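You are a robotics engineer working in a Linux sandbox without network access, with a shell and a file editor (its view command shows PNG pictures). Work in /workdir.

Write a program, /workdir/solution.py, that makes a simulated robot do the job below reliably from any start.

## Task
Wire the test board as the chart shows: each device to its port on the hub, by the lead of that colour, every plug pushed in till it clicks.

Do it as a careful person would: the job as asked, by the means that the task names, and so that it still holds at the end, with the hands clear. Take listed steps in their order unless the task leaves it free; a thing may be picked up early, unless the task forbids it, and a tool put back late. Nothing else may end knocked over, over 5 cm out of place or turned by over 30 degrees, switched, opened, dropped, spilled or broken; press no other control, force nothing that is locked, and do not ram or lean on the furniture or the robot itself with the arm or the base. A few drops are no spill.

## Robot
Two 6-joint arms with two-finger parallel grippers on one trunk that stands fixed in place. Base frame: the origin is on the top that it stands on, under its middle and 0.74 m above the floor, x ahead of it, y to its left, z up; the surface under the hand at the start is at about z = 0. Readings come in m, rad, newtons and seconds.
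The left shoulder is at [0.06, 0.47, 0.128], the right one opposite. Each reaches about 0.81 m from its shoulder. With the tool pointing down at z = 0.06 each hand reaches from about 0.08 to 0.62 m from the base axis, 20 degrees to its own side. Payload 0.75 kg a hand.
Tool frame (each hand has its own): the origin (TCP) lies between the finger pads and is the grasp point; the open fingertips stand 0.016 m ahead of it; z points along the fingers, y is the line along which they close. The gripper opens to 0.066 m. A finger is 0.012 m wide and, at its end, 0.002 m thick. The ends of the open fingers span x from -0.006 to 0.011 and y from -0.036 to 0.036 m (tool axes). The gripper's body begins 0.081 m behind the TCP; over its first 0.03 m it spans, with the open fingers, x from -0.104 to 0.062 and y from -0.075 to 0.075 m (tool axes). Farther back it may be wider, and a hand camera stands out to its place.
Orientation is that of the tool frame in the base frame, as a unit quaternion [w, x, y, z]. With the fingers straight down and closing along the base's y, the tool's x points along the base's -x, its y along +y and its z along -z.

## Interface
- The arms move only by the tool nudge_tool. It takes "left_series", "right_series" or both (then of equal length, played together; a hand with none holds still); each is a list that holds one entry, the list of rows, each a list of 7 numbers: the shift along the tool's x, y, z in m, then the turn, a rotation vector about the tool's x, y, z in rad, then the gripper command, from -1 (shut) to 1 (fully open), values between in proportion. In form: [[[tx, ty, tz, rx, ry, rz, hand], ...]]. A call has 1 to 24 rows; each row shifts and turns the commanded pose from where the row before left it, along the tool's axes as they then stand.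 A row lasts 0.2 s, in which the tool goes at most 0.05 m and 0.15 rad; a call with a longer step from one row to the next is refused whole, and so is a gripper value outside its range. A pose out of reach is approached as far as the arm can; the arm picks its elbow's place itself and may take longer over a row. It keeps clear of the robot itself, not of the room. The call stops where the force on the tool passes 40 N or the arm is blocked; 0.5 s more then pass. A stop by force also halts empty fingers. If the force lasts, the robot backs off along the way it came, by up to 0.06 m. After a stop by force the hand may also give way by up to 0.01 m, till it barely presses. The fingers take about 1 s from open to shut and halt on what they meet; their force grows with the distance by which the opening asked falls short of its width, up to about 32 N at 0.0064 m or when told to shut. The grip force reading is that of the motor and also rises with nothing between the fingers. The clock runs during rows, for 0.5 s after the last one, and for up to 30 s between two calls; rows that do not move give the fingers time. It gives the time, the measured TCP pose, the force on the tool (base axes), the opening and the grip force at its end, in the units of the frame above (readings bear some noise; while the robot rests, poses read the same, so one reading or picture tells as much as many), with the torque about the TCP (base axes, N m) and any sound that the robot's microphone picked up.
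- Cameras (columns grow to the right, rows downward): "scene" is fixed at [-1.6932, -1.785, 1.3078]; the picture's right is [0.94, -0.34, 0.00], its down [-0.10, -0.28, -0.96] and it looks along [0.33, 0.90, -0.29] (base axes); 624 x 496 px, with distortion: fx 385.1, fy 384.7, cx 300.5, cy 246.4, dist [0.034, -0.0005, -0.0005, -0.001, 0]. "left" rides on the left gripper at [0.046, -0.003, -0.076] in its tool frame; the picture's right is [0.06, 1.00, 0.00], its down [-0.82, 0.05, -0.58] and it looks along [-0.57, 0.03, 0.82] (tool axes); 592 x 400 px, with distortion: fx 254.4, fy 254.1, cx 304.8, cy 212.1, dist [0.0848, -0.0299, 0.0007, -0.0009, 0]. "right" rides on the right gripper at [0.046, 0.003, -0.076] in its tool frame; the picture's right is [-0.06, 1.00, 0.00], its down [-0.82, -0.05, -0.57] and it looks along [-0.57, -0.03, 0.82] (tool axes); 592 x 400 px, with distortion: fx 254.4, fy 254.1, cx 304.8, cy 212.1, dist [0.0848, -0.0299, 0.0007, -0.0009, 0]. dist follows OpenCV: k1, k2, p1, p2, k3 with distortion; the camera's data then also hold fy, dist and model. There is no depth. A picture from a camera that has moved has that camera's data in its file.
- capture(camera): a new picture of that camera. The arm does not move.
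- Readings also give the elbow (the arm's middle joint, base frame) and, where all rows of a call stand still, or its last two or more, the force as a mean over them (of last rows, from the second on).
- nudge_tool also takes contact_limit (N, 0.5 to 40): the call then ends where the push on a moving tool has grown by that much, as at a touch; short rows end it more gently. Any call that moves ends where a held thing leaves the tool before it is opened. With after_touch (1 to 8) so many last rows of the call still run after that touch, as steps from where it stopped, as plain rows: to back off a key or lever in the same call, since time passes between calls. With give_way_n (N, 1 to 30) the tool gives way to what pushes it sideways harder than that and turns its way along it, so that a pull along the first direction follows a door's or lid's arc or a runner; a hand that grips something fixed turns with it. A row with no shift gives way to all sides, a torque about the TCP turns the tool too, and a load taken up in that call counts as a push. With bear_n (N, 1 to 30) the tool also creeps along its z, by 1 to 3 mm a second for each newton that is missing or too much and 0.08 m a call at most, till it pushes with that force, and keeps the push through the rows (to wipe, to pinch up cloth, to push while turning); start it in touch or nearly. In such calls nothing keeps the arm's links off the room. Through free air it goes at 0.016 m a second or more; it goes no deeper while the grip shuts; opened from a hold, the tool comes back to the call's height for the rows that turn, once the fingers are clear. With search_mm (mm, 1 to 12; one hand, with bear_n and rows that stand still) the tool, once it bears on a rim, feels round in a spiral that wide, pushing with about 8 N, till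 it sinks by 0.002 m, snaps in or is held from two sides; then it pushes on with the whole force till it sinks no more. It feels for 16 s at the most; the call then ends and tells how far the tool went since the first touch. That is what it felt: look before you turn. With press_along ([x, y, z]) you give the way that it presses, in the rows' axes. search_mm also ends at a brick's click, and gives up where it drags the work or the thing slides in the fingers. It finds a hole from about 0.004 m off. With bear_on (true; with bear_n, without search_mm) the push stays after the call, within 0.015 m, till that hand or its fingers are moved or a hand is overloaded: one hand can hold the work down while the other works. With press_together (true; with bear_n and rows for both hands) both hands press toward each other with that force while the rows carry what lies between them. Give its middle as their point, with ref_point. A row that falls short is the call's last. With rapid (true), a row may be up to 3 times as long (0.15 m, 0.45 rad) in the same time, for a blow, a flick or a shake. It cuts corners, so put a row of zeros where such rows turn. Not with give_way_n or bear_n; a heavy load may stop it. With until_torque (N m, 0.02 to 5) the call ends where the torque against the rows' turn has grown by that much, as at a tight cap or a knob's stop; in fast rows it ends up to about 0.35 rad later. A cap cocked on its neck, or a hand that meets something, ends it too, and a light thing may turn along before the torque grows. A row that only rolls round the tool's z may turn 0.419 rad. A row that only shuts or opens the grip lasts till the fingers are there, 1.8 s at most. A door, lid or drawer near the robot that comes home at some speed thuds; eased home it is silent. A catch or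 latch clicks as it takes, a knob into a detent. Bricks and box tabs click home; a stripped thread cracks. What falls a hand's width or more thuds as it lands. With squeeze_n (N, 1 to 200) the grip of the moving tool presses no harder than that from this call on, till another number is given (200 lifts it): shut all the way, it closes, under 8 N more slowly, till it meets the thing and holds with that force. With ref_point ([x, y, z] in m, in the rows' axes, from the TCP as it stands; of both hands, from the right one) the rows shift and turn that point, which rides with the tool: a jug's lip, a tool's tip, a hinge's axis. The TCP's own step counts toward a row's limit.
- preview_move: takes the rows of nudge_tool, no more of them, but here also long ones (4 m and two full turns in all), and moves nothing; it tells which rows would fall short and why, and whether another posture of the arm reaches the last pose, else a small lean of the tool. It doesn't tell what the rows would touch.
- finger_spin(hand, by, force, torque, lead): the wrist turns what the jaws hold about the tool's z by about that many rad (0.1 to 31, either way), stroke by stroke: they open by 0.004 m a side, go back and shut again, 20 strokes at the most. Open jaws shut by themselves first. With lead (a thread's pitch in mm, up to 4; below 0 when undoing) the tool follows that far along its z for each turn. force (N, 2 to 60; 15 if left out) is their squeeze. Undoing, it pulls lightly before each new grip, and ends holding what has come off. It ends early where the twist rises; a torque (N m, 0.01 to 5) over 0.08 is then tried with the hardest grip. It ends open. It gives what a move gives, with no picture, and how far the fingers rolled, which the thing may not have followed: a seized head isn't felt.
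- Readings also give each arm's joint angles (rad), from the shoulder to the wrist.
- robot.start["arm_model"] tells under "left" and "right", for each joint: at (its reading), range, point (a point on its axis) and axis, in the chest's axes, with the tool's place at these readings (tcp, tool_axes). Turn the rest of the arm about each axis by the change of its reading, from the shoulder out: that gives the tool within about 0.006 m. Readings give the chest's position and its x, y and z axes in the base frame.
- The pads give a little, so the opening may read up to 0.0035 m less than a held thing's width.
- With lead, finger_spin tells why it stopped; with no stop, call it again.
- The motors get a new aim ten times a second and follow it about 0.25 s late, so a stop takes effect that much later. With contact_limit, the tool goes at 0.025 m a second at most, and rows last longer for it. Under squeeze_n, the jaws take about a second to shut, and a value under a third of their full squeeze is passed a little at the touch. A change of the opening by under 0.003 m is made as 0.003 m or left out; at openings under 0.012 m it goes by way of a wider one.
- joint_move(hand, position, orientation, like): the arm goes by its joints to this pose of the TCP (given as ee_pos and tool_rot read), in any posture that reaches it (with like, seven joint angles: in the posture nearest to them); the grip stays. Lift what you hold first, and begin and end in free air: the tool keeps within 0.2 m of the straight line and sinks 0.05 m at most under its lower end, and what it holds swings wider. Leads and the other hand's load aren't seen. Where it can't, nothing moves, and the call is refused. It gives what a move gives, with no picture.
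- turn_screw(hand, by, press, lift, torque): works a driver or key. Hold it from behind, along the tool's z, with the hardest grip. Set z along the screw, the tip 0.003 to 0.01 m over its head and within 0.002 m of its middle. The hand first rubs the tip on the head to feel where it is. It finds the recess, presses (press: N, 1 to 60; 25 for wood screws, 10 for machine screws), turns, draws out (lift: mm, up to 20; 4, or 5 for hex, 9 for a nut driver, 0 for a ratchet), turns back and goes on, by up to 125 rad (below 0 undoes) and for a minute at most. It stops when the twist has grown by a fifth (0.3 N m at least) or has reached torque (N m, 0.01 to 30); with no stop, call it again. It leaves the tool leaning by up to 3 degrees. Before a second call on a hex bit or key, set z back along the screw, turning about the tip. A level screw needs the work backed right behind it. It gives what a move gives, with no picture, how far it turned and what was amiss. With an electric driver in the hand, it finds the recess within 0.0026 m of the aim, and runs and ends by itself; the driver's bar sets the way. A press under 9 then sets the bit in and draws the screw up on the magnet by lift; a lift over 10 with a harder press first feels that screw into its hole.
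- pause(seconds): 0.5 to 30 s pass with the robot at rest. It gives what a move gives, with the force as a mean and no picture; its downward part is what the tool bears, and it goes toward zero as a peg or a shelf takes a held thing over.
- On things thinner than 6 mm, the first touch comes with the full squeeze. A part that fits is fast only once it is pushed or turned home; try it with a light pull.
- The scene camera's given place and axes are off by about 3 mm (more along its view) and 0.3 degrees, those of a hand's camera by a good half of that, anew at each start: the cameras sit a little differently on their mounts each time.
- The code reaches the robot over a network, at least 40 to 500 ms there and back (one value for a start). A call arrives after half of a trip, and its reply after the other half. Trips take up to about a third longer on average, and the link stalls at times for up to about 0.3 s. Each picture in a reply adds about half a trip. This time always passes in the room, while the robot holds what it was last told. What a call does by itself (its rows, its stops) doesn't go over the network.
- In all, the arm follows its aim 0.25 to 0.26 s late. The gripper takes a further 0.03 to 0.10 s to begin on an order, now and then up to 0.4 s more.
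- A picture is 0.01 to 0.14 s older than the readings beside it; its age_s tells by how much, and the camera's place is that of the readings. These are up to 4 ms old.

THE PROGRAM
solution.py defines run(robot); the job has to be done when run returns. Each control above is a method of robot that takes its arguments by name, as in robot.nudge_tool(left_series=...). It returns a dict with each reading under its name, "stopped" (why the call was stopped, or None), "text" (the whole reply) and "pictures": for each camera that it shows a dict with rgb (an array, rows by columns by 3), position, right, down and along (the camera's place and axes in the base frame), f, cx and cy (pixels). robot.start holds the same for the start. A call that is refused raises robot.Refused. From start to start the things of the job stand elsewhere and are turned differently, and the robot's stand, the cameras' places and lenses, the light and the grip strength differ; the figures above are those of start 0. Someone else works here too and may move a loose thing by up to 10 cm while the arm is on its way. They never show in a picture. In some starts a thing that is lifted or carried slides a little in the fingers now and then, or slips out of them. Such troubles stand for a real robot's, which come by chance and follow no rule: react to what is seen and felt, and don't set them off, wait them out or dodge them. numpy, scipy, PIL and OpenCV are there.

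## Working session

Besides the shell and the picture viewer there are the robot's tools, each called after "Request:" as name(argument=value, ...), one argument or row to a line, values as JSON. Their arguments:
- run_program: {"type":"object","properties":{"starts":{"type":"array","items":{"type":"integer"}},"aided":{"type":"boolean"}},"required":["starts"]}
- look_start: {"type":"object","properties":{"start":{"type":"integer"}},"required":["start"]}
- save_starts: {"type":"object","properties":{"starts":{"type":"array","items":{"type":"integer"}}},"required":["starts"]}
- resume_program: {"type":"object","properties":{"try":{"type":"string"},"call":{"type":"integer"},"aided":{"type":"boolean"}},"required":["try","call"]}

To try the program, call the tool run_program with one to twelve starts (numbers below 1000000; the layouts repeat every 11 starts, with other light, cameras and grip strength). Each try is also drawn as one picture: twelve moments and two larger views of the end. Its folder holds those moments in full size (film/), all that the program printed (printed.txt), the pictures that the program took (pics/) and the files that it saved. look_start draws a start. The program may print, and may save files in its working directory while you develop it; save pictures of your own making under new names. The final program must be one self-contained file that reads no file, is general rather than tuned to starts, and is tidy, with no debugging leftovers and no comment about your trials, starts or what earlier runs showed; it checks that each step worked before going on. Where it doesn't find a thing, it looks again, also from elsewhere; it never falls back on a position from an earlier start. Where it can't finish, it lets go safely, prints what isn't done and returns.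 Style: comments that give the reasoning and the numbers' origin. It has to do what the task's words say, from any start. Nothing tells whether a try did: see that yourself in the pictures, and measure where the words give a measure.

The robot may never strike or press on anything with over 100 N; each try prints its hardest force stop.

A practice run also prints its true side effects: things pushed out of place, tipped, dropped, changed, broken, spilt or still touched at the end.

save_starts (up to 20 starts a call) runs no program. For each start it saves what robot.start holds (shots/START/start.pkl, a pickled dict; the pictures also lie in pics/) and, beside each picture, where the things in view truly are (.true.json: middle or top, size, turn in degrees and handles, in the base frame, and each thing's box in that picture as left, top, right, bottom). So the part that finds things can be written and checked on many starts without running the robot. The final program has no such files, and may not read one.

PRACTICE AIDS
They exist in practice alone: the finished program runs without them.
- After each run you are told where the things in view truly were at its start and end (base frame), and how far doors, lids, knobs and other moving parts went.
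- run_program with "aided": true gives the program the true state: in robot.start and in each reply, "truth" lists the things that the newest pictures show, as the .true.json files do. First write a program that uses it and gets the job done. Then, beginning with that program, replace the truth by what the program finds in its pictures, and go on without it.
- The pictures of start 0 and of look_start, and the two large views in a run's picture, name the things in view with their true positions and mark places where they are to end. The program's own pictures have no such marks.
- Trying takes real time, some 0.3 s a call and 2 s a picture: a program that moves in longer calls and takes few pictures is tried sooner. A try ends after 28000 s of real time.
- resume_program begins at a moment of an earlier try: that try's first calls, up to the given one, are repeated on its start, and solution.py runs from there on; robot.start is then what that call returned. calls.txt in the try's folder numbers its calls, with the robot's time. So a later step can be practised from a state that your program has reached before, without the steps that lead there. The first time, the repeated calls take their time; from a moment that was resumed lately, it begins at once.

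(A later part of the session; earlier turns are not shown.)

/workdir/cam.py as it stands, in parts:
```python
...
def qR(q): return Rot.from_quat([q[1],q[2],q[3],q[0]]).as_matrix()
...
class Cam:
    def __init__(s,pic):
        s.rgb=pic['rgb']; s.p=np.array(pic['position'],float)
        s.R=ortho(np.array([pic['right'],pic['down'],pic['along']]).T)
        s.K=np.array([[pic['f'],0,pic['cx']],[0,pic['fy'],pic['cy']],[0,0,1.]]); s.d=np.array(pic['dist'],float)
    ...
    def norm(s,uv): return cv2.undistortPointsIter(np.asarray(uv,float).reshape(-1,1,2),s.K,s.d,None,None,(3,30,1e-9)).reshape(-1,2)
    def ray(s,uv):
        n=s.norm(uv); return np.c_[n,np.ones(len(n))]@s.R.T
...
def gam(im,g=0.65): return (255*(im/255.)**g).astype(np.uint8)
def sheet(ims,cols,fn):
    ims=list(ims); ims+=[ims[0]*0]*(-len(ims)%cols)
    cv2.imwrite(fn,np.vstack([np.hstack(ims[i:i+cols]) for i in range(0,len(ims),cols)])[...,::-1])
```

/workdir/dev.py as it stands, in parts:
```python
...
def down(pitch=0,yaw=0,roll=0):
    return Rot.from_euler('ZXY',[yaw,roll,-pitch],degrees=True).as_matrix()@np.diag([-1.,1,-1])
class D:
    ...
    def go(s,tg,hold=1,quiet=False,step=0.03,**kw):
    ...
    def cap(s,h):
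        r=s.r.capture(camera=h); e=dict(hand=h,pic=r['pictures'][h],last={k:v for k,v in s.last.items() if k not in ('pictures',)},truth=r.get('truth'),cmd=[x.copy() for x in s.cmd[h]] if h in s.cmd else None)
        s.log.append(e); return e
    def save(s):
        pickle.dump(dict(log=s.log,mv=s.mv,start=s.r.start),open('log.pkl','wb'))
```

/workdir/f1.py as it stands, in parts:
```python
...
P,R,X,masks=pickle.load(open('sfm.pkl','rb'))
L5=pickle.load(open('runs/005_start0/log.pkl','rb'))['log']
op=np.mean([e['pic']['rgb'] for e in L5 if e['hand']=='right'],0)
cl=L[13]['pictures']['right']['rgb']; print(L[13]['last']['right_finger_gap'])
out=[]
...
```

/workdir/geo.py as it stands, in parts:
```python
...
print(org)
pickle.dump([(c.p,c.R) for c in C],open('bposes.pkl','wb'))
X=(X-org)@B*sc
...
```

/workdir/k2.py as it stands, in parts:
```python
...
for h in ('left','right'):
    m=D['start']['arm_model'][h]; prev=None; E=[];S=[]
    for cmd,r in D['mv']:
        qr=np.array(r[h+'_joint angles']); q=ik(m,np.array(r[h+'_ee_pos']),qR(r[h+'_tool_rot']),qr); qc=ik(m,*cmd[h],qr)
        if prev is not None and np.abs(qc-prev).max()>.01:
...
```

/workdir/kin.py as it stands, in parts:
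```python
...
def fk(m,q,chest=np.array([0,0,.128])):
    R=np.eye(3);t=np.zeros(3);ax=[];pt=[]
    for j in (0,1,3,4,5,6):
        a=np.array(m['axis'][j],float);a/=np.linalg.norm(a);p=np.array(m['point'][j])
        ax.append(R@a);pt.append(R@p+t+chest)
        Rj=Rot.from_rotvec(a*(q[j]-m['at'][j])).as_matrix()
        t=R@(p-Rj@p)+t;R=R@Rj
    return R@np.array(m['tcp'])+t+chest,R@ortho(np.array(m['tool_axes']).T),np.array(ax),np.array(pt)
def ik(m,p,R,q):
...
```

View /workdir/v/a.png

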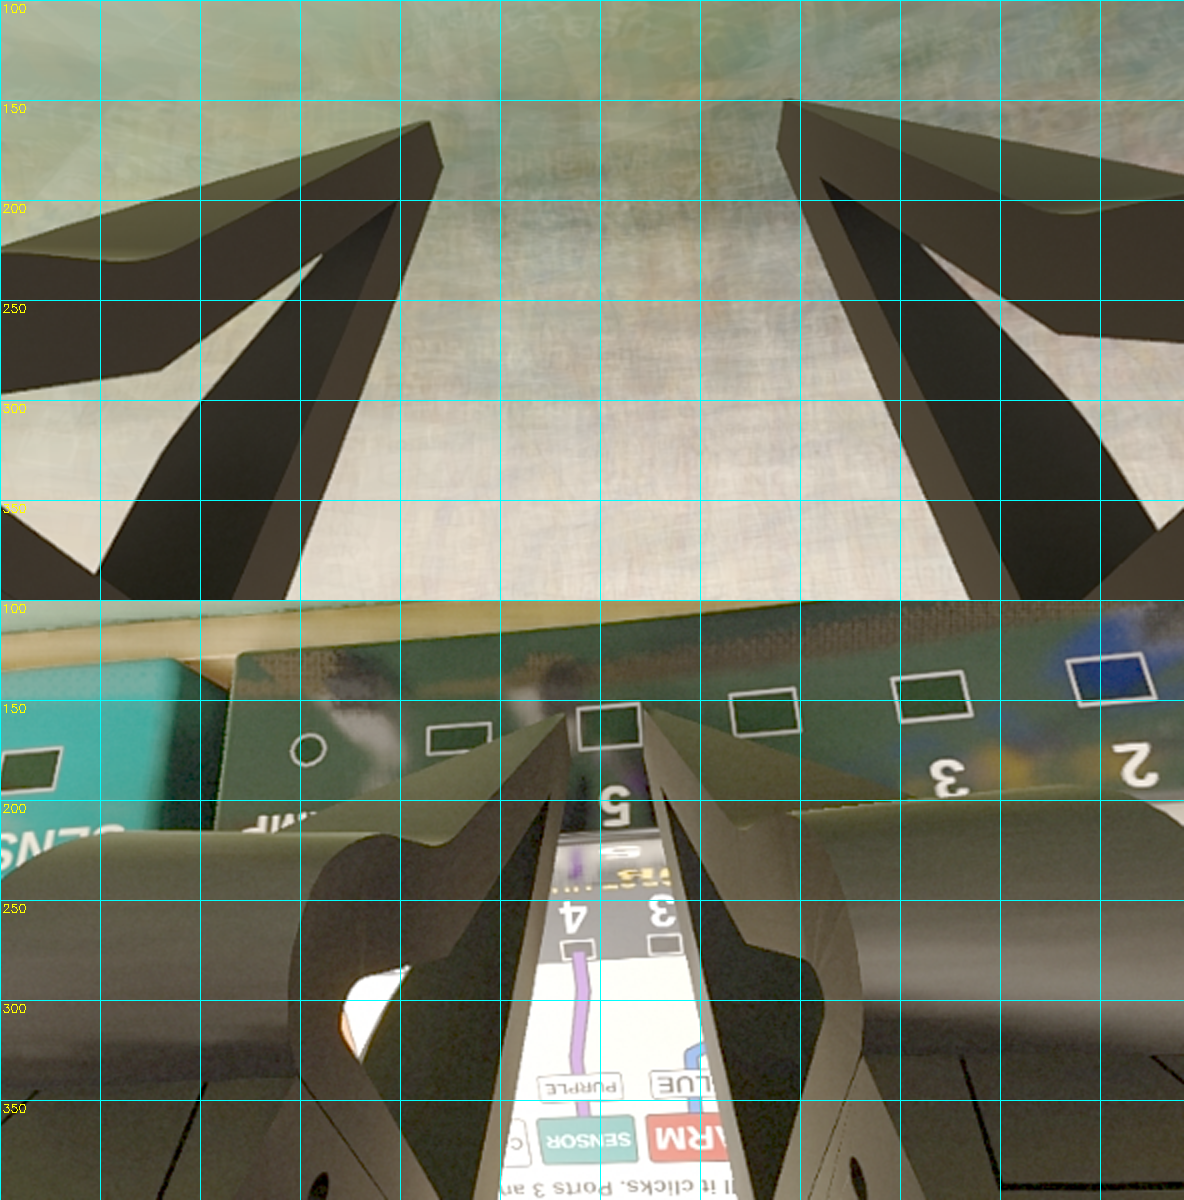

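```bash
cd /workdir; cat > f2.py <<'EOF'
from cam import *
L=pickle.load(open('runs/004_start0/log.pkl','rb'))
r=L[13];c=Cam(r['pictures']['right']);Rt=qR(r['last']['right_tool_rot']);pt=np.array(r['last']['right_ee_pos'])
c.p=Rt.T@(c.p-pt);c.R=Rt.T@c.R;print(c.p)
for g,pts in ((.033,[(214,161),(221,183),(180,297),(143,399),(392,150),(388,173),(440,297),(485,399)]),(.0074,[(283,157),(285,180),(265,300),(248,399),(322,154),(322,178),(348,300),(368,399)])):
    for uv,d in zip(pts,c.ray(pts)):
        t=(np.sign(d[1])*g-c.p[1])/d[1]; print(g,uv,1000*(c.p+t*d))
# outer edges as planes through the camera
for sg,a,b in ((-1,[(214,161),(0,224)],[(283,157),(150,216)]),(1,[(392,150),(591,187)],[(322,154),(452,198)])):
    n1=np.cross(*c.ray(a));n2=np.cross(*c.ray(b))
    for z in (0.016,0,-0.02,-0.04):
        M=np.array([n1[:2],n2[:2]]); v=np.array([n1@c.p-n1[2]*z-n1[1]*sg*.033,n2@c.p-n2[2]*z-n2[1]*sg*.0074]); print(sg,z,1000*np.linalg.solve(M,v))
d=c.ray([(100,215),(500,196),(304,205)]);print(d[:,0]/d[:,2])
EOF
python3 f2.py
```

```text
[ 0.0465  0.0017 -0.0751]
0.033 (214, 161) [ 10.4    -33.      10.6861]
0.033 (221, 183) [  1.2284 -33.      11.1975]
0.033 (180, 297) [ -6.9019 -33.     -33.6851]
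0.033 (143, 399) [-10.8115 -33.     -53.6536]
0.033 (392, 150) [ 6.9157 33.     20.0517]
0.033 (388, 173) [-3.1771 33.     20.6663]
0.033 (440, 297) [-11.9869  33.     -32.7621]
0.033 (485, 399) [-14.9445  33.     -53.5296]
0.0074 (283, 157) [13.8606 -7.4     2.9856]
0.0074 (285, 180) [ 6.551  -7.4     0.9699]
0.0074 (265, 300) [  9.2191  -7.4    -47.7114]
0.0074 (248, 399) [  9.9923  -7.4    -61.9785]
0.0074 (322, 154) [-5.1212  7.4    49.4778]
0.0074 (322, 178) [-21.9999   7.4     55.4095]
0.0074 (348, 300) [  3.9751   7.4    -44.5467]
0.0074 (368, 399) [  7.2207   7.4    -61.3049]
-1 0.016 [ 8.1623 -2.1526]
-1 0 [11.9313 -7.5659]
-1 -0.02 [ 16.6424 -14.3326]
-1 -0.04 [ 21.3536 -21.0992]
1 0.016 [ 8.5054 -0.9736]
1 0 [12.0603  5.4442]
1 -0.02 [16.5039 13.4665]
1 -0.04 [20.9475 21.4887]
[-0.6631 -0.6664 -0.6621]
```

```bash
cd /workdir; cat > core.py <<'EOF'
import numpy as np
import cv2
from scipy.spatial.transform import Rotation
from scipy.ndimage import gaussian_filter1d

MM = 0.001
DEG = np.pi / 180

SOCKET_Z = 37 * MM
# name: (y, shape, grey level of the face around it relative to the socket's rim)
SOCKETS = {
    "battery": (328 * MM, "round", 0.45), "drive": (252 * MM, "block", 0.6), "arm": (182 * MM, "block", 0.45),
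    "POWER": (119 * MM, "round", 0.12), "1": (85 * MM, "block", 0.12), "2": (51 * MM, "block", 0.12),
    "3": (17 * MM, "block", 0.12), "4": (-17 * MM, "block", 0.12), "5": (-51 * MM, "block", 0.12),
    "USB": (-85 * MM, "flat", 0.12), "LAMP": (-119 * MM, "round", 0.12),
    "sensor": (-182 * MM, "block", 0.45), "camera": (-252 * MM, "flat", 1.3), "lamp": (-324 * MM, "round", 0.9),
}
MOUTH = {"block": (13.0 * MM, 8.9 * MM), "flat": (13.0 * MM, 5.4 * MM), "round": (6.1 * MM, 6.1 * MM)}
RIM = 0.9 * MM
PLANK_EDGE = np.array([2.5 * MM, 0.0])
# y from, y to, colour
BOXES = [(0.294, 0.362, (25, 65, 125)), (0.224, 0.280, (90, 88, 85)), (0.154, 0.210, (150, 25, 15)),
         (-0.140, 0.140, (35, 32, 27)), (-0.210, -0.154, (20, 100, 90)), (-0.280, -0.224, (180, 168, 150)),
         (-0.354, -0.294, (185, 140, 10))]
TABLE_RGB = np.array([75.0, 100.0, 62.0])


def pose(position=(0, 0, 0), rotation=None):
    T = np.eye(4)
    T[:3, 3] = position
    if rotation is not None:
        T[:3, :3] = rotation
    return T


def rotvec(v):
    return cv2.Rodrigues(np.asarray(v, float))[0]


def step_pose(v):
    return pose(v[:3], rotvec(v[3:6]))


def inverse(T):
    return pose(-T[:3, :3].T @ T[:3, 3], T[:3, :3].T)


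def apply(T, points):
    return np.asarray(points, float) @ T[:3, :3].T + T[:3, 3]


def difference(A, B):
    """Shift and turn that lead from pose B to pose A, in the axes that both are given in."""
    return np.r_[A[:3, 3] - B[:3, 3], Rotation.from_matrix(A[:3, :3] @ B[:3, :3].T).as_rotvec()]


def nearest_rotation(M):
    u, _, vt = np.linalg.svd(np.asarray(M, float))
    return u @ vt


def hand_down(position, lean=0.0, yaw=0.0):
    return pose(position, rotvec([0, 0, yaw]) @ rotvec([0, -lean, 0]) @ np.diag([-1.0, 1.0, -1.0]))


def jacobian(f, x, eps=1e-5):
    f0 = f(x)
    return f0, np.array([(f(x + eps * e) - f0) / eps for e in np.eye(len(x))]).T


class Picture:
    def __init__(self, data):
        self.rgb = np.asarray(data["rgb"]).astype(np.float32)
        self.grey = self.rgb.mean(axis=2)
        self.focal = np.array([data["f"], data.get("fy", data["f"])], float)
        self.centre = np.array([data["cx"], data["cy"]], float)
        self.dist = np.array(data.get("dist", np.zeros(5)), float)
        self.reading = pose(data["position"], nearest_rotation(np.array([data["right"], data["down"], data["along"]]).T))
        self.pose = self.reading
        self.clear = np.ones(self.grey.shape, np.float32)

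    def project(self, points, camera=None):
        camera = self.pose if camera is None else camera
        c = (np.asarray(points, float) - camera[:3, 3]) @ camera[:3, :3]
        depth = np.maximum(c[..., 2], 1e-4)
        x, y = c[..., 0] / depth, c[..., 1] / depth
        r2 = np.minimum(x * x + y * y, 2.5)
        k1, k2, p1, p2, k3 = self.dist
        k = 1 + r2 * (k1 + r2 * (k2 + r2 * k3))
        xy = np.clip(x * y, -2, 2)
        u = x * k + 2 * p1 * xy + p2 * (r2 + 2 * np.minimum(x * x, r2))
        v = y * k + 2 * p2 * xy + p1 * (r2 + 2 * np.minimum(y * y, r2))
        return np.clip(np.stack([u, v], -1) * self.focal + self.centre, -5000, 5000)

    @staticmethod
    def sample(image, pixels):
        uv = pixels.astype(np.float32)
        return cv2.remap(image, uv[..., 0], uv[..., 1], cv2.INTER_LINEAR)

    def mask_fingers(self, mount, gap):
        for side in (-1, 1):
            inner = gap / 2
            corners = np.array([(0.0085, inner, 0.016), (-0.002, inner, 0.016), (-0.004, inner, -0.055),
                                (0.012, inner, -0.066), (0.021, inner + 0.021, -0.04),
                                (0.021, inner + 0.08, -0.04), (0.012, inner + 0.08, -0.066)]) * [1, side, 1]
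            edges = np.concatenate([np.linspace(a, b, 8) for a, b in zip(corners, np.roll(corners, -1, axis=0))][:-1])
            for chain in (edges,):
                order = np.r_[corners[[0, 1, 2, 3, 6, 5, 4]]]
                outline = np.concatenate([np.linspace(a, b, 8) for a, b in zip(order, np.roll(order, -1, axis=0))])
                cv2.fillPoly(self.clear, [np.round(self.project(outline, mount)).astype(np.int32)], 0.0)
        self.clear[:2] = 0


def face_grid(y, z):
    return np.stack(np.broadcast_arrays(0.0, y[None, :], z[:, None]), -1)


def peak_offset(before, at, after):
    curve = before - 2 * at + after
    return 0.5 * (before - after) / curve if curve < 0 else 0.0


def guess_board(pictures, cameras):
    points, colours = [], []
    for y0, y1, rgb in BOXES:
        for y in np.arange(y0 + 0.008, y1, 0.02):
            for x, z in ((0, 0.02), (0, 0.04), (0.008, 0.062)):
                points.append((x, y, z))
                colours.append(rgb)
            points.append((-0.012, y, 0))
            colours.append(TABLE_RGB)
    for y in np.r_[0.41:0.46:0.02, -0.41:-0.46:-0.02]:
        for z in (0.02, 0.04):
            points.append((0, y, z))
            colours.append(TABLE_RGB)
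    points, wanted = np.array(points), np.log(np.array(colours, float) + 15)
    best = (-np.inf, None)
    xs, ys = np.arange(0.15, 0.7, 0.005), np.arange(-0.3, 0.3, 0.007)
    shifts = np.stack(np.broadcast_arrays(xs[:, None], ys[None], 0.0), -1).reshape(-1, 1, 3)
    for yaw in np.arange(-24, 25, 3) * DEG:
        placed = points @ rotvec([0, 0, yaw]).T + shifts
        score = 0
        for picture, camera in zip(pictures, cameras):
            uv = picture.project(placed, camera)
            off = picture.sample(np.log(balanced(picture) + 15), uv) - wanted
            light = off.mean(-1)
            miss = ((off - light[..., None]) ** 2).sum(-1) / 0.3 ** 2 + light ** 2 / 0.6 ** 2
            score = score + ((np.exp(-miss / 2) - 0.45) * picture.sample(picture.clear, uv)).sum(1)
        k = int(np.argmax(score))
        if score[k] > best[0]:
            best = (score[k], pose(shifts[k, 0], rotvec([0, 0, yaw])))
    return best


def balanced(picture):
    r, g, b = np.moveaxis(picture.rgb, -1, 0)
    table = (g > 1.1 * r) & (g > 1.25 * b) & (g < 2.2 * r) & (g > 30) & (picture.clear > 0)
    if table.sum() < 500:
        return picture.rgb
    return (picture.rgb * TABLE_RGB / np.median(picture.rgb[table], axis=0)).astype(np.float32)


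def socket_pattern(shape, level, cell, blur):
    half = np.array(MOUTH[shape]) / 2
    ny, nz = np.ceil((half + RIM + 2 * MM) / cell).astype(int)
    y, z = np.abs(np.arange(-ny, ny + 1) * cell)[None], np.abs(np.arange(-nz, nz + 1) * cell)[:, None]
    outside = np.hypot(y, z) - half[0] if shape == "round" else np.maximum(y - half[0], z - half[1])
    ramp = lambda d: np.clip(d / cell + 0.5, 0, 1)
    pattern = 0.06 + 0.94 * ramp(outside) + (level - 1) * ramp(outside - RIM)
    return cv2.GaussianBlur(pattern.astype(np.float32), (0, 0), blur[0] / cell, sigmaY=blur[1] / cell)


def find_sockets(picture, reach, skip=()):
    found = []
    cell = 0.3 * MM
    for name, (y, shape, level) in SOCKETS.items():
        centre = np.array([0, y, SOCKET_Z])
        uv = picture.project([centre, centre + [0, MM, 0], centre + [0, 0, MM]])
        scale = np.linalg.norm(uv[1:] - uv[0], axis=1) / MM
        if name in skip or scale.min() < 0.4 / MM or picture.sample(picture.clear, uv[None, :1])[0, 0] < 1:
            continue
        pattern = socket_pattern(shape, level, cell, 0.8 / scale)
        n = int(reach / cell) + 1
        nz, ny = np.array(pattern.shape) // 2 + n
        pixels = picture.project(face_grid(y + np.arange(-ny, ny + 1) * cell, SOCKET_Z + np.arange(-nz, nz + 1) * cell))
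        patch = picture.sample(picture.grey, pixels)
        sharp = lambda a: a - 0.8 * cv2.GaussianBlur(a, (0, 0), 2 * MM / cell, borderType=cv2.BORDER_REPLICATE)
        match = cv2.matchTemplate(sharp(patch), sharp(pattern), cv2.TM_CCOEFF_NORMED)
        i, j = np.unravel_index(np.argmax(match), match.shape)
        if not (0 < i < 2 * n and 0 < j < 2 * n) or match[i, j] < 0.65:
            continue
        dz = (i - n + peak_offset(*match[i - 1:i + 2, j])) * cell
        dy = (j - n + peak_offset(*match[i, j - 1:j + 2])) * cell
        found.append((name, centre, picture.project(centre + [0, dy, dz]), match[i, j]))
    return found


def find_plank_edge(picture, reach):
    found = []
    cell = 0.25 * MM
    offsets = np.arange(-reach - 3 * MM, reach + 3 * MM, cell)
    for y in np.arange(-0.36, 0.361, 0.024):
        point = np.array([PLANK_EDGE[0], y, PLANK_EDGE[1]])
        pixels = picture.project(point + face_grid(np.linspace(-8 * MM, 8 * MM, 12), offsets))
        if picture.sample(picture.clear, pixels).min() < 1:
            continue
        rgb = np.median(picture.sample(picture.rgb, pixels), axis=1)
        scale = np.linalg.norm(pixels[-1, 0] - pixels[0, 0]) / len(offsets)
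        slope = gaussian_filter1d(rgb[:, 0] - rgb[:, 1], 1.0 / scale, order=1)
        k = int(np.argmax(slope))
        n = int(3 * MM / cell)
        if not n <= k < len(slope) - n:
            continue
        table, wood = rgb[k - n], rgb[k + n]
        if not (table[1] > 1.05 * table[0] and 1.05 * wood[1] < wood[0] < 1.6 * wood[1] and wood[1] > 1.2 * wood[2]):
            continue
        seen = point + [0, 0, offsets[k] + cell * peak_offset(*slope[k - 1:k + 2])]
        a, b = picture.project([seen, seen + [0, MM, 0]])
        along = (b - a) / np.linalg.norm(b - a)
        found.append((point, a, np.array([-along[1], along[0]])))
    return found


class Kinematics:
    JOINTS = [0, 1, 3, 4, 5, 6]

    def __init__(self, model, chest):
        self.home = np.array(model["at"], float)[self.JOINTS]
        self.range = np.array(model["range"], float)[self.JOINTS]
        self.points = apply(chest, np.array(model["point"], float)[self.JOINTS])
        axes = np.array(model["axis"], float)[self.JOINTS] @ chest[:3, :3].T
        self.axes = axes / np.linalg.norm(axes, axis=1, keepdims=True)
        self.tool = chest @ pose(model["tcp"], nearest_rotation(np.array(model["tool_axes"]).T))

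    def forward(self, q, with_jacobian=False):
        T, axes, points = np.eye(4), [], []
        for axis, point, angle in zip(self.axes, self.points, q - self.home):
            axes.append(T[:3, :3] @ axis)
            points.append(apply(T, point))
            R = rotvec(axis * angle)
            T = T @ pose(point - R @ point, R)
        T = T @ self.tool
        if not with_jacobian:
            return T
        return T, np.vstack([np.cross(axes, T[:3, 3] - np.array(points)).T, np.array(axes).T])

    def solve(self, target, q):
        q = np.array(q, float)
        for _ in range(60):
            T, J = self.forward(q, True)
            error = difference(target, T)
            if np.abs(error).max() < 1e-7:
                break
            change = np.linalg.solve(J.T @ J + 1e-6 * np.eye(6), J.T @ error)
            q += change * min(1.0, 0.3 / np.abs(change).max())
        return q


class Calibration:
    LOCAL = np.r_[[0.5 * MM] * 3, [0.15 * DEG] * 3]

    def __init__(self, kinematics, mount):
        self.kinematics, self.mount = kinematics, mount
        self.reset(np.eye(4))

    def reset(self, board):
        self.state = np.zeros(24)
        self.state[:6] = difference(inverse(board), np.eye(4))
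        spread = np.r_[20 * MM, 20 * MM, 2 * MM, 0.2 * DEG, 0.2 * DEG, 4 * DEG,
                       np.array([1, 1, 1.5, 2.5, 2.5, 2.5]) * DEG, [1.5 * MM] * 3, [0.25 * DEG] * 3, self.LOCAL]
        self.covariance = np.diag(spread ** 2)
        self.q = None

    def tool(self, q, state=None):
        s = self.state if state is None else state
        return step_pose(s[:6]) @ self.kinematics.forward(q + s[6:12]) @ step_pose(s[18:])

    def camera_on_tool(self, state=None):
        return self.mount @ step_pose((self.state if state is None else state)[12:18])

    def camera(self, q, state=None):
        return self.tool(q, state) @ self.camera_on_tool(state)

    def joints_for(self, target, q):
        s = self.state
        return self.kinematics.solve(inverse(step_pose(s[:6])) @ target @ inverse(step_pose(s[18:])), q + s[6:12]) - s[6:12]

    def moved_to(self, q):
        if self.q is not None:
            keep = 0.9 * np.exp(-np.linalg.norm(q - self.q) / 0.4)
            fade = np.r_[np.ones(18), [keep] * 6]
            self.state = self.state * fade
            self.covariance = self.covariance * np.outer(fade, fade)
            self.covariance[18:, 18:] += np.diag(self.LOCAL ** 2) * (1 - keep ** 2)
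        self.q = q

    def update(self, picture, q, skip=()):
        self.moved_to(q)
        prior, information = self.state.copy(), np.linalg.inv(self.covariance)
        state, covariance, used = prior.copy(), self.covariance, []
        for _ in range(3):
            picture.pose = self.camera(q, state)
            ahead = np.array([0, np.clip(picture.pose[1, 3], -0.33, 0.33), SOCKET_Z])
            on_camera = apply(inverse(picture.pose), ahead)
            _, J = jacobian(lambda s: apply(self.camera(q, s), on_camera), state)
            reach = np.clip(4 * np.sqrt(np.trace(J @ covariance @ J.T)), 3 * MM, 14 * MM)
            sockets, edge = find_sockets(picture, reach, skip), find_plank_edge(picture, min(reach, 9 * MM))
            if len(sockets) + len(edge) == 0:
                break
            points = np.array([s[1] for s in sockets for _ in (0, 1)] + [e[0] for e in edge])
            seen = np.array([s[2] for s in sockets for _ in (0, 1)] + [e[1] for e in edge])
            normals = np.array([n for _ in sockets for n in ((1, 0), (0, 1))] + [e[2] for e in edge], float)
            noise = np.r_[[0.2 + 2 * max(0, 0.9 - s[3]) for s in sockets for _ in (0, 1)], [0.7] * len(edge)]
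            misses = lambda s: ((picture.project(points, self.camera(q, s)) - seen) * normals).sum(1) / noise
            for tolerance in (30, 10, 5, 3, 2, 2):
                r, J = jacobian(misses, state)
                size = np.abs(r)
                size[:2 * len(sockets)] = np.repeat(np.hypot(*r[:2 * len(sockets)].reshape(-1, 2).T), 2)
                weight = 1 / (1 + (size / tolerance) ** 2) ** 2
                covariance = np.linalg.inv(information + J.T @ (J * weight[:, None]))
                state = state - covariance @ (J.T @ (weight * r) + information @ (state - prior))
            used = [s[0] for s, w in zip(sockets, weight[::2]) if w > 0.15]
            self.debug = (sockets, edge, r * noise, weight)
            if reach < 5 * MM:
                break
        self.state, self.covariance = state, covariance
        picture.pose = self.camera(q)
        return used


def read_pose(reply, hand):
    w, x, y, z = reply[hand + "_tool_rot"]
    return pose(reply[hand + "_ee_pos"], Rotation.from_quat([x, y, z, w]).as_matrix())
EOF
cat > t1.py <<'EOF'
import pickle,time,sys
from core import *
from cam import sheet,gam
np.set_printoptions(precision=2, suppress=True, linewidth=170)
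D=pickle.load(open('runs/005_start0/log.pkl','rb'));L=D['log'];st=D['start']
BP=pickle.load(open('bposes.pkl','rb')); ims=[]
for h in ('left','right'):
    K=Kinematics(st['arm_model'][h],pose(st['chest position']))
    mount=inverse(read_pose(st,h))@Picture(st['pictures'][h]).reading
    cal=Calibration(K,mount); first=True
    for i,e in enumerate(L):
        if e['hand']!=h: continue
        p=Picture(e['pic']); p.mask_fingers(mount,e['last'][h+'_finger_gap'])
        q=K.solve(p.reading@inverse(mount),np.array(e['last'][h+'_joint angles'])[K.JOINTS])
        t=time.time()
        if first:
            s,B=guess_board([p],[p.reading]); print(s,B[:3,3],np.degrees(np.arctan2(B[1,0],B[0,0])),time.time()-t); cal.reset(B); first=False
        pr=cal.camera(q); u=cal.update(p,q); S,E,r,w=cal.debug
        d=difference(p.pose,pr); d2=difference(p.pose,pose(BP[i][0]+[0,0,.037],BP[i][1]))
        print(i,len(u),len(S),len(E),'%.2f %.2f'%(r[:2*len(S)].std(),r[2*len(S):].mean()),'innov',d[:3]*1000,d[3:]/DEG,'BA',d2[:3]*1000,d2[3:]/DEG,'%.2f'%(time.time()-t))
        im=gam(e['pic']['rgb']); im[p.clear==0]//=2; im[p.clear==0,2]+=80
        for s in S: cv2.circle(im,tuple(np.int32(s[2].round())),2,(255,0,255),-1); cv2.putText(im,'%d'%(s[3]*100),tuple(np.int32(s[2])+[-8,-12]),0,.4,(255,255,0))
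        for s in E: cv2.circle(im,tuple(np.int32(s[1].round())),2,(0,255,255),-1)
        ims.append(im)
    print(cal.state[:3]*1000,cal.state[3:12]/DEG,cal.state[12:15]*1000,cal.state[15:18]/DEG)
sheet([ims[i] for i in (0,12,18,30,44,52)],2,'v/a.png')
EOF
python3 t1.py
```

```text
13.565360312059106 [ 0.37 -0.01  0.  ] 0.0 7.472491502761841
0 2 2 9 0.14 0.05 innov [-10.11  -1.09   1.41] [-0.09 -1.89 -0.61] BA [-30.96  10.14   4.11] [-1.77 -3.93 -1.76] 7.89
1 0 2 7 6.70 0.11 innov [7.63 0.34 1.64] [-1.13  0.98 -0.24] BA [-21.43  10.41   8.62] [-1.39 -2.96 -1.54] 0.41
2 0 2 7 6.70 0.11 innov [-0.05  0.06  0.03] [ 0.04  0.06 -0.02] BA [-30.61   7.77   8.33] [-2.33 -0.11 -4.64] 0.03
3 0 2 7 6.70 0.11 innov [-0.  0.  0.] [ 0.  0. -0.] BA [-24.27   7.91   6.77] [-1.45 -2.31 -2.52] 0.03
4 1 2 0 10.33 nan innov [ 6.22 -1.48  5.54] [ 0.66 -0.36  2.19] BA [-20.36   6.66  16.42] [-1.91 -0.92 -1.91] 0.39
5 1 2 13 2.56 0.24 innov [ 3.11  6.61 -2.17] [-0.42 -0.03 -0.6 ] BA [-22.54  13.51  12.2 ] [-2.08 -1.69 -1.75] 0.44
6 0 1 7 1.19 0.11 innov [1.32 0.26 0.83] [-0.19  0.09 -0.07] BA [-20.52   9.55  15.49] [-2.15 -1.42 -1.97] 0.44
7 0 0 9 nan -0.04 innov [-1.21  1.06 -1.6 ] [ 0.16  0.25 -0.51] BA [-21.24   7.74  14.41] [-2.17 -1.15 -2.68] 0.59
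8 0 1 5 2.39 0.63 innov [3.58 2.14 1.54] [-0.67  0.14 -0.29] BA [-17.58  11.07  14.67] [-2.63 -1.89 -2.47] 0.61
9 0 2 6 6.01 0.21 innov [-1.23 -3.6   0.13] [ 0.33 -0.81  1.13] BA [-17.78   9.76  13.78] [-2.76 -1.37 -2.43] 0.50
10 0 3 10 4.43 0.04 innov [-0.34  0.32  0.22] [ 0.22  0.07 -0.34] BA [-20.44  13.11  14.28] [-2.69 -1.22 -2.08] 0.48
11 0 1 15 2.78 0.01 innov [0.   0.08 0.05] [-0.09 -0.02  0.04] BA [-21.24   9.7   17.23] [-2.6  -1.27 -2.36] 0.47
12 0 0 14 nan -0.07 innov [-0.74 -0.15 -1.8 ] [ 0.4   0.11 -0.2 ] BA [-21.79   6.86  16.04] [-2.48 -0.73 -2.93] 0.44
13 0 0 5 nan 0.54 innov [3.18 0.63 2.35] [-0.42 -0.23  0.3 ] BA [-19.3    8.39  19.05] [-2.35 -1.63 -2.09] 0.45
14 0 2 7 3.42 0.20 innov [-0.08  0.34 -0.97] [ 0.08 -0.06 -0.02] BA [-19.12  10.73  17.55] [-2.71 -0.85 -2.63] 0.51
15 0 3 12 2.56 0.04 innov [-0.55  0.61 -0.03] [ 0.19  0.25 -0.28] BA [-21.49  14.87  17.57] [-2.66 -0.99 -2.22] 0.48
16 0 2 10 5.14 0.03 innov [ 0.17 -0.1   0.22] [-0.14 -0.03  0.08] BA [-20.13   9.53  18.6 ] [-2.77 -0.85 -2.42] 0.45
17 0 0 13 nan -0.13 innov [-0.81  0.01 -2.36] [ 0.3   0.21 -0.18] BA [-21.4    7.45  17.36] [-2.42 -0.42 -2.93] 0.50
18 0 0 12 nan 0.17 innov [ 3.31 -0.43  1.75] [-0.26 -0.23  0.54] BA [-18.98   6.72  20.7 ] [-2.15 -1.26 -1.84] 0.55
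19 0 0 7 nan 0.07 innov [-0.26 -0.5  -0.72] [ 0.06  0.15 -0.03] BA [-20.38   9.33  20.26] [-2.6  -0.69 -2.38] 0.61
20 0 4 13 2.75 0.02 innov [-0.29  0.27 -0.09] [ 0.22  0.18 -0.38] BA [-21.09  14.22  20.1 ] [-2.65 -0.61 -2.18] 0.55
21 0 0 18 nan -0.01 innov [-0.09  0.02  0.01] [-0.13 -0.04  0.12] BA [-21.33   9.18  21.32] [-2.55 -0.65 -2.24] 0.55
22 0 0 13 nan -0.18 innov [-0.1  -0.63 -3.76] [0.41 0.14 0.13] BA [-20.94   6.15  18.23] [-2.11 -0.12 -2.49] 0.52
23 0 0 7 nan 0.29 innov [ 3.16 -0.12  1.2 ] [-0.06 -0.23  0.19] BA [-17.33   6.71  19.32] [-2.35 -0.91 -1.84] 0.49
24 0 1 12 2.48 0.12 innov [ 0.75 -1.26 -1.1 ] [-0.05 -0.32  0.5 ] BA [-17.46   6.56  18.12] [-2.1  -0.66 -1.74] 0.62
25 0 5 15 1.97 0.08 innov [-0.15 -0.66 -0.9 ] [-0.09  0.43 -0.59] BA [-19.1   10.71  18.6 ] [-2.51 -0.59 -1.99] 0.67
26 0 0 10 nan -0.03 innov [-0.23  0.11  0.02] [-0.04 -0.06  0.18] BA [-20.26   7.47  20.62] [-2.12 -0.5  -2.06] 0.60
27 0 0 13 nan -0.31 innov [ 0.92 -0.74 -6.64] [0.77 0.11 0.36] BA [-17.28   4.08  12.28] [-1.14 -0.34 -1.69] 0.56
28 0 0 14 nan 0.17 innov [ 4.83 -0.55  2.09] [-0.08 -0.43  0.31] BA [-13.57   5.99  17.04] [-1.78 -0.51 -1.27] 0.54
29 0 2 15 2.75 0.05 innov [-0.4  -0.63 -1.28] [-0.    0.02  0.21] BA [-14.51   4.45  14.02] [-1.32 -0.69 -1.12] 0.69
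[-344.5     4.84   -1.31] [-0.09 -0.38  0.39  0.17 -1.08 -0.23  0.68  2.55 -0.99] [ 1.73 -0.52 -4.79] [-0.   -0.61 -0.46]
11.64260799789126 [0.32 0.   0.  ] 6.000000000000001 7.869927167892456
30 2 2 6 0.01 0.06 innov [ 2.19 -9.48 -2.19] [-1.59 -0.95  3.5 ] BA [-1.04  5.26  1.5 ] [-0.61  0.28 -0.79] 8.44
31 2 2 7 0.04 0.11 innov [ 2.88  0.7  -1.35] [ 1.4  -0.1   0.49] BA [ 0.59  0.73 -0.07] [ 0.01  0.28 -0.29] 0.37
32 2 2 7 0.17 0.53 innov [-0.49  0.61 -0.87] [-0.   -0.45 -0.12] BA [ 0.46  1.31 -0.54] [-0.09  0.18 -0.46] 0.25
33 2 2 6 0.03 -0.21 innov [ 1.48 -0.38  0.55] [-0.02  0.32  0.06] BA [0.97 0.8  0.21] [-0.1   0.73 -0.4 ] 0.37
34 2 2 0 0.02 nan innov [-0.41  0.14 -0.36] [ 0.23 -0.02  0.19] BA [1.34 0.88 1.02] [-0.06  0.72 -0.31] 0.35
35 3 3 10 0.10 0.10 innov [-0.26 -0.02  0.11] [-0.14 -0.09 -0.07] BA [1.58 0.88 1.53] [-0.06  0.58 -0.22] 0.34
36 4 4 13 0.03 0.05 innov [-0.18 -1.01  0.03] [ 0.35 -0.04  0.31] BA [ 1.61  0.19 -0.11] [ 0.08  0.43 -0.07] 0.15
37 1 1 11 0.18 0.22 innov [ 0.59  0.05 -0.58] [-0.04 -0.14 -0.07] BA [ 0.9   0.3  -0.11] [ 0.1   0.33 -0.14] 0.14
38 2 2 11 0.08 -0.14 innov [0.4  0.31 0.82] [-0.11  0.19 -0.05] BA [1.23 0.03 0.34] [ 0.15  0.8  -0.09] 0.19
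39 8 8 12 0.07 -0.06 innov [-0.79  0.44  0.32] [0.15 0.06 0.15] BA [ 1.63 -0.08  0.81] [ 0.19  0.75 -0.12] 0.43
40 4 4 10 0.14 0.03 innov [ 0.17 -0.32 -0.38] [-0.1  -0.09 -0.03] BA [1.95 0.   2.25] [ 0.09  0.69 -0.07] 0.39
41 7 7 17 0.09 0.06 innov [-0.25 -0.16  0.07] [ 0.04 -0.04  0.07] BA [1.08 0.06 0.94] [ 0.14  0.57 -0.07] 0.22
42 4 4 12 0.14 0.43 innov [-0.52  0.02 -0.47] [-0.04 -0.24  0.05] BA [ 0.81  0.46 -0.5 ] [-0.08  0.05 -0.11] 0.20
43 2 2 13 0.15 -0.21 innov [0.65 0.13 0.71] [-0.08  0.32 -0.05] BA [ 1.57 -0.11  0.5 ] [ 0.21  0.83 -0.02] 0.19
44 3 3 7 0.05 -0.36 innov [ 0.43 -0.39 -0.4 ] [0.08 0.08 0.01] BA [1.61 0.43 0.84] [ 0.05  0.61 -0.13] 0.17
45 7 7 12 0.04 0.03 innov [-0.3   0.02  0.25] [ 0.04 -0.16 -0.02] BA [1.94 0.24 3.  ] [-0.07  0.76 -0.04] 0.32
46 5 5 8 0.04 -0.05 innov [-0.01 -0.24 -0.08] [0.05 0.06 0.04] BA [ 1.18 -0.41  0.65] [0.19 0.48 0.07] 0.15
47 4 4 15 0.21 0.56 innov [-0.92  0.43 -0.11] [ 0.05 -0.2  -0.08] BA [ 0.19 -0.65  0.67] [ 0.25  0.45 -0.05] 0.15
48 4 4 7 0.03 -0.47 innov [ 0.52 -0.57  0.46] [0.06 0.27 0.03] BA [ 1.05 -0.22  0.69] [0.13 0.66 0.06] 0.14
49 9 9 11 0.04 -0.16 innov [-0.07  0.21 -0.06] [0.1  0.03 0.11] BA [ 2.06 -0.53  0.37] [ 0.19  0.56 -0.  ] 0.18
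50 5 5 9 0.08 0.02 innov [ 0.11 -0.12 -0.4 ] [-0.07 -0.1   0.01] BA [ 2.13 -0.59  0.91] [0.1  0.47 0.1 ] 0.15
51 5 5 17 0.07 0.16 innov [-0.35  0.04  0.03] [ 0.03 -0.11 -0.02] BA [ 1.21 -0.47  1.42] [0.23 0.57 0.03] 0.15
52 5 5 13 0.12 0.68 innov [ 0.04 -0.33 -0.22] [ 0.   -0.17  0.1 ] BA [ 0.58 -0.53  0.38] [0.08 0.23 0.14] 0.15
53 3 3 8 0.03 -0.29 innov [0.37 0.19 0.57] [-0.05  0.3  -0.08] BA [ 1.43 -0.68 -0.72] [0.18 0.3  0.12] 0.14
54 7 7 13 0.05 -0.28 innov [ 0.07 -0.04 -0.05] [0.06 0.12 0.05] BA [ 1.52 -0.71  0.98] [0.16 0.59 0.09] 0.16
55 7 7 15 0.06 0.01 innov [ 0.06  0.33 -0.05] [-0.03 -0.21 -0.05] BA [ 1.82 -0.65  1.95] [0.15 0.56 0.05] 0.17
56 7 7 10 0.08 0.30 innov [-0.02  0.03 -0.08] [-0.02 -0.1   0.02] BA [ 1.03 -0.89  0.78] [0.2 0.4 0.1] 0.16
57 2 4 12 0.52 0.69 innov [ 0.37 -0.25 -0.03] [ 0.03 -0.06 -0.  ] BA [ 0.75 -0.46  0.75] [ 0.2   0.3  -0.01] 0.15
58 6 6 8 0.07 -0.27 innov [-0.04  0.13  0.51] [-0.05  0.25 -0.01] BA [ 0.82 -0.88  1.42] [0.18 0.75 0.14] 0.16
59 7 7 7 0.06 -0.09 innov [ 0.03  0.02 -0.09] [ 0.03 -0.05  0.04] BA [ 1.38 -0.68  0.88] [0.18 0.51 0.04] 0.16
[-339.11    2.57   -2.59] [ 0.16 -0.06 -0.6   0.96  0.2  -0.15 -1.26  0.67  2.35] [1.06 0.11 0.66] [-0.08 -0.02 -0.01]/workdir/t1.py:20: RuntimeWarning: Mean of empty slice.
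  print(i,len(u),len(S),len(E),'%.2f %.2f'%(r[:2*len(S)].std(),r[2*len(S):].mean()),'innov',d[:3]*1000,d[3:]/DEG,'BA',d2[:3]*1000,d2[3:]/DEG,'%.2f'%(time.time()-t))
numpy/_core/_methods.py:144: RuntimeWarning: invalid value encountered in scalar divide
  ret = ret.dtype.type(ret / rcount)
numpy/_core/_methods.py:222: RuntimeWarning: Degrees of freedom <= 0 for slice
  ret = _var(a, axis=axis, dtype=dtype, out=out, ddof=ddof,
numpy/_core/_methods.py:180: RuntimeWarning: invalid value encountered in divide
  arrmean = um.true_divide(arrmean, div, out=arrmean,
numpy/_core/_methods.py:214: RuntimeWarning: invalid value encountered in scalar divide
  ret = ret.dtype.type(ret / rcount)
```

View /workdir/v/a.png

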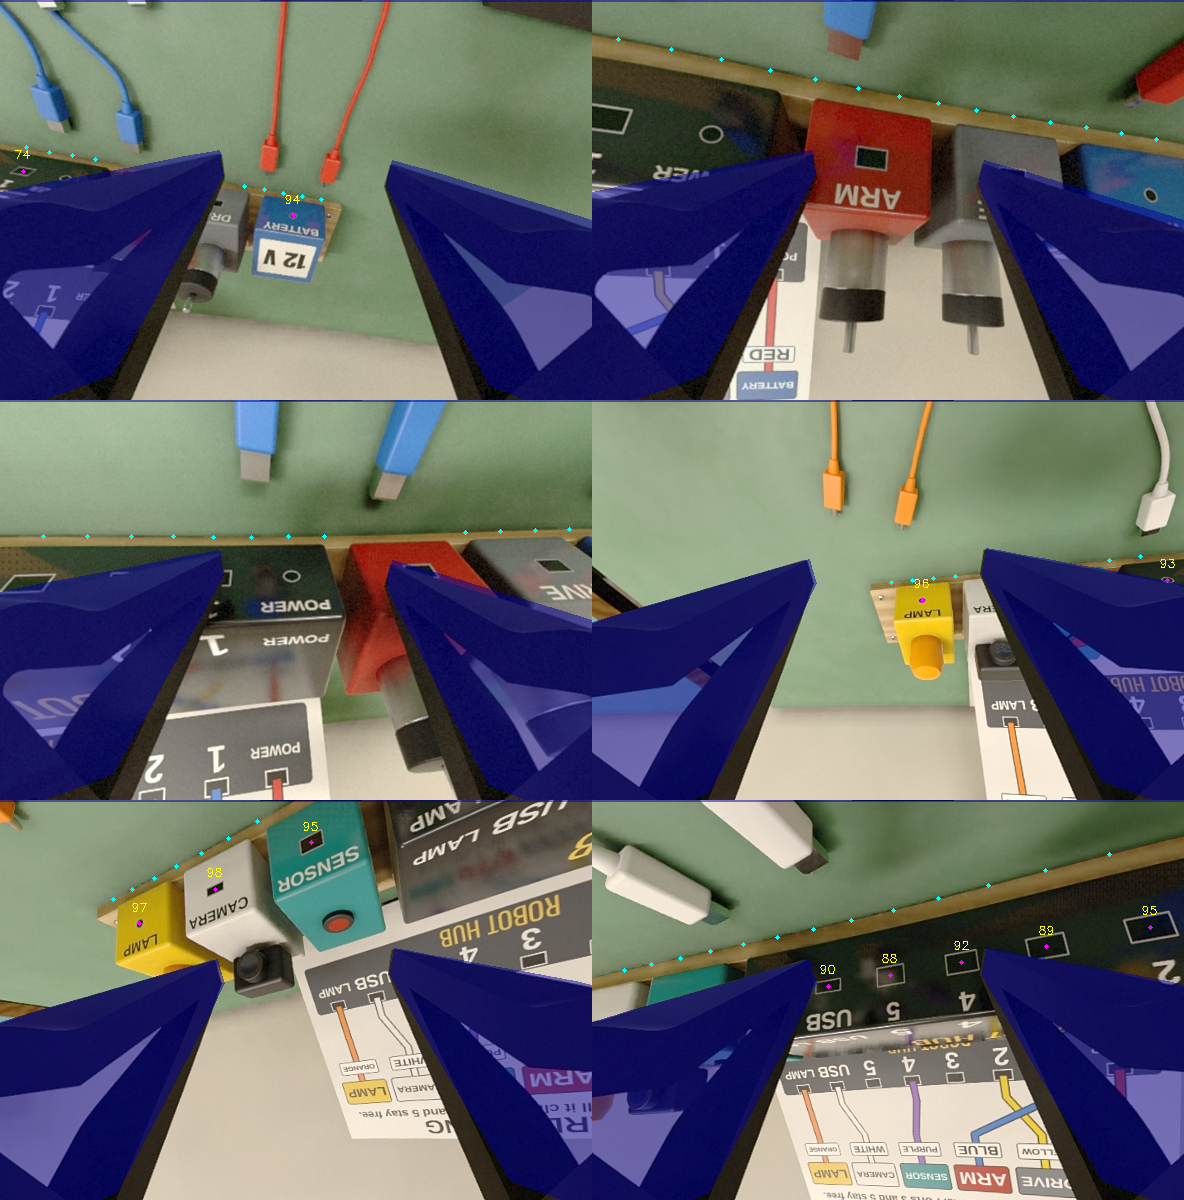

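```bash
cd /workdir; cat > solution.py <<'EOF'
import sys; sys.path.insert(0,'/workdir')
from dev import *
def run(robot):
    d=D(robot); A=np.array
    for x,y,z,pi,yaw in ((.2,.16,.2,42,0),(.22,.2,.13,45,10),(.22,.14,.12,45,-10),(.24,.26,.15,15,0),(.24,.13,.15,5,0),(.2,.25,.2,-12,0),(.28,.2,.2,0,0)):
        d.go({'left':(A([x,y,z]),down(pi,yaw)),'right':(A([x,-y,z]),down(pi,-yaw))},quiet=True)
        d.cap('left');d.cap('right')
        if d.last['stopped']: print(d.last['stopped'])
    d.save()
EOF
```

```text
(no output)
```

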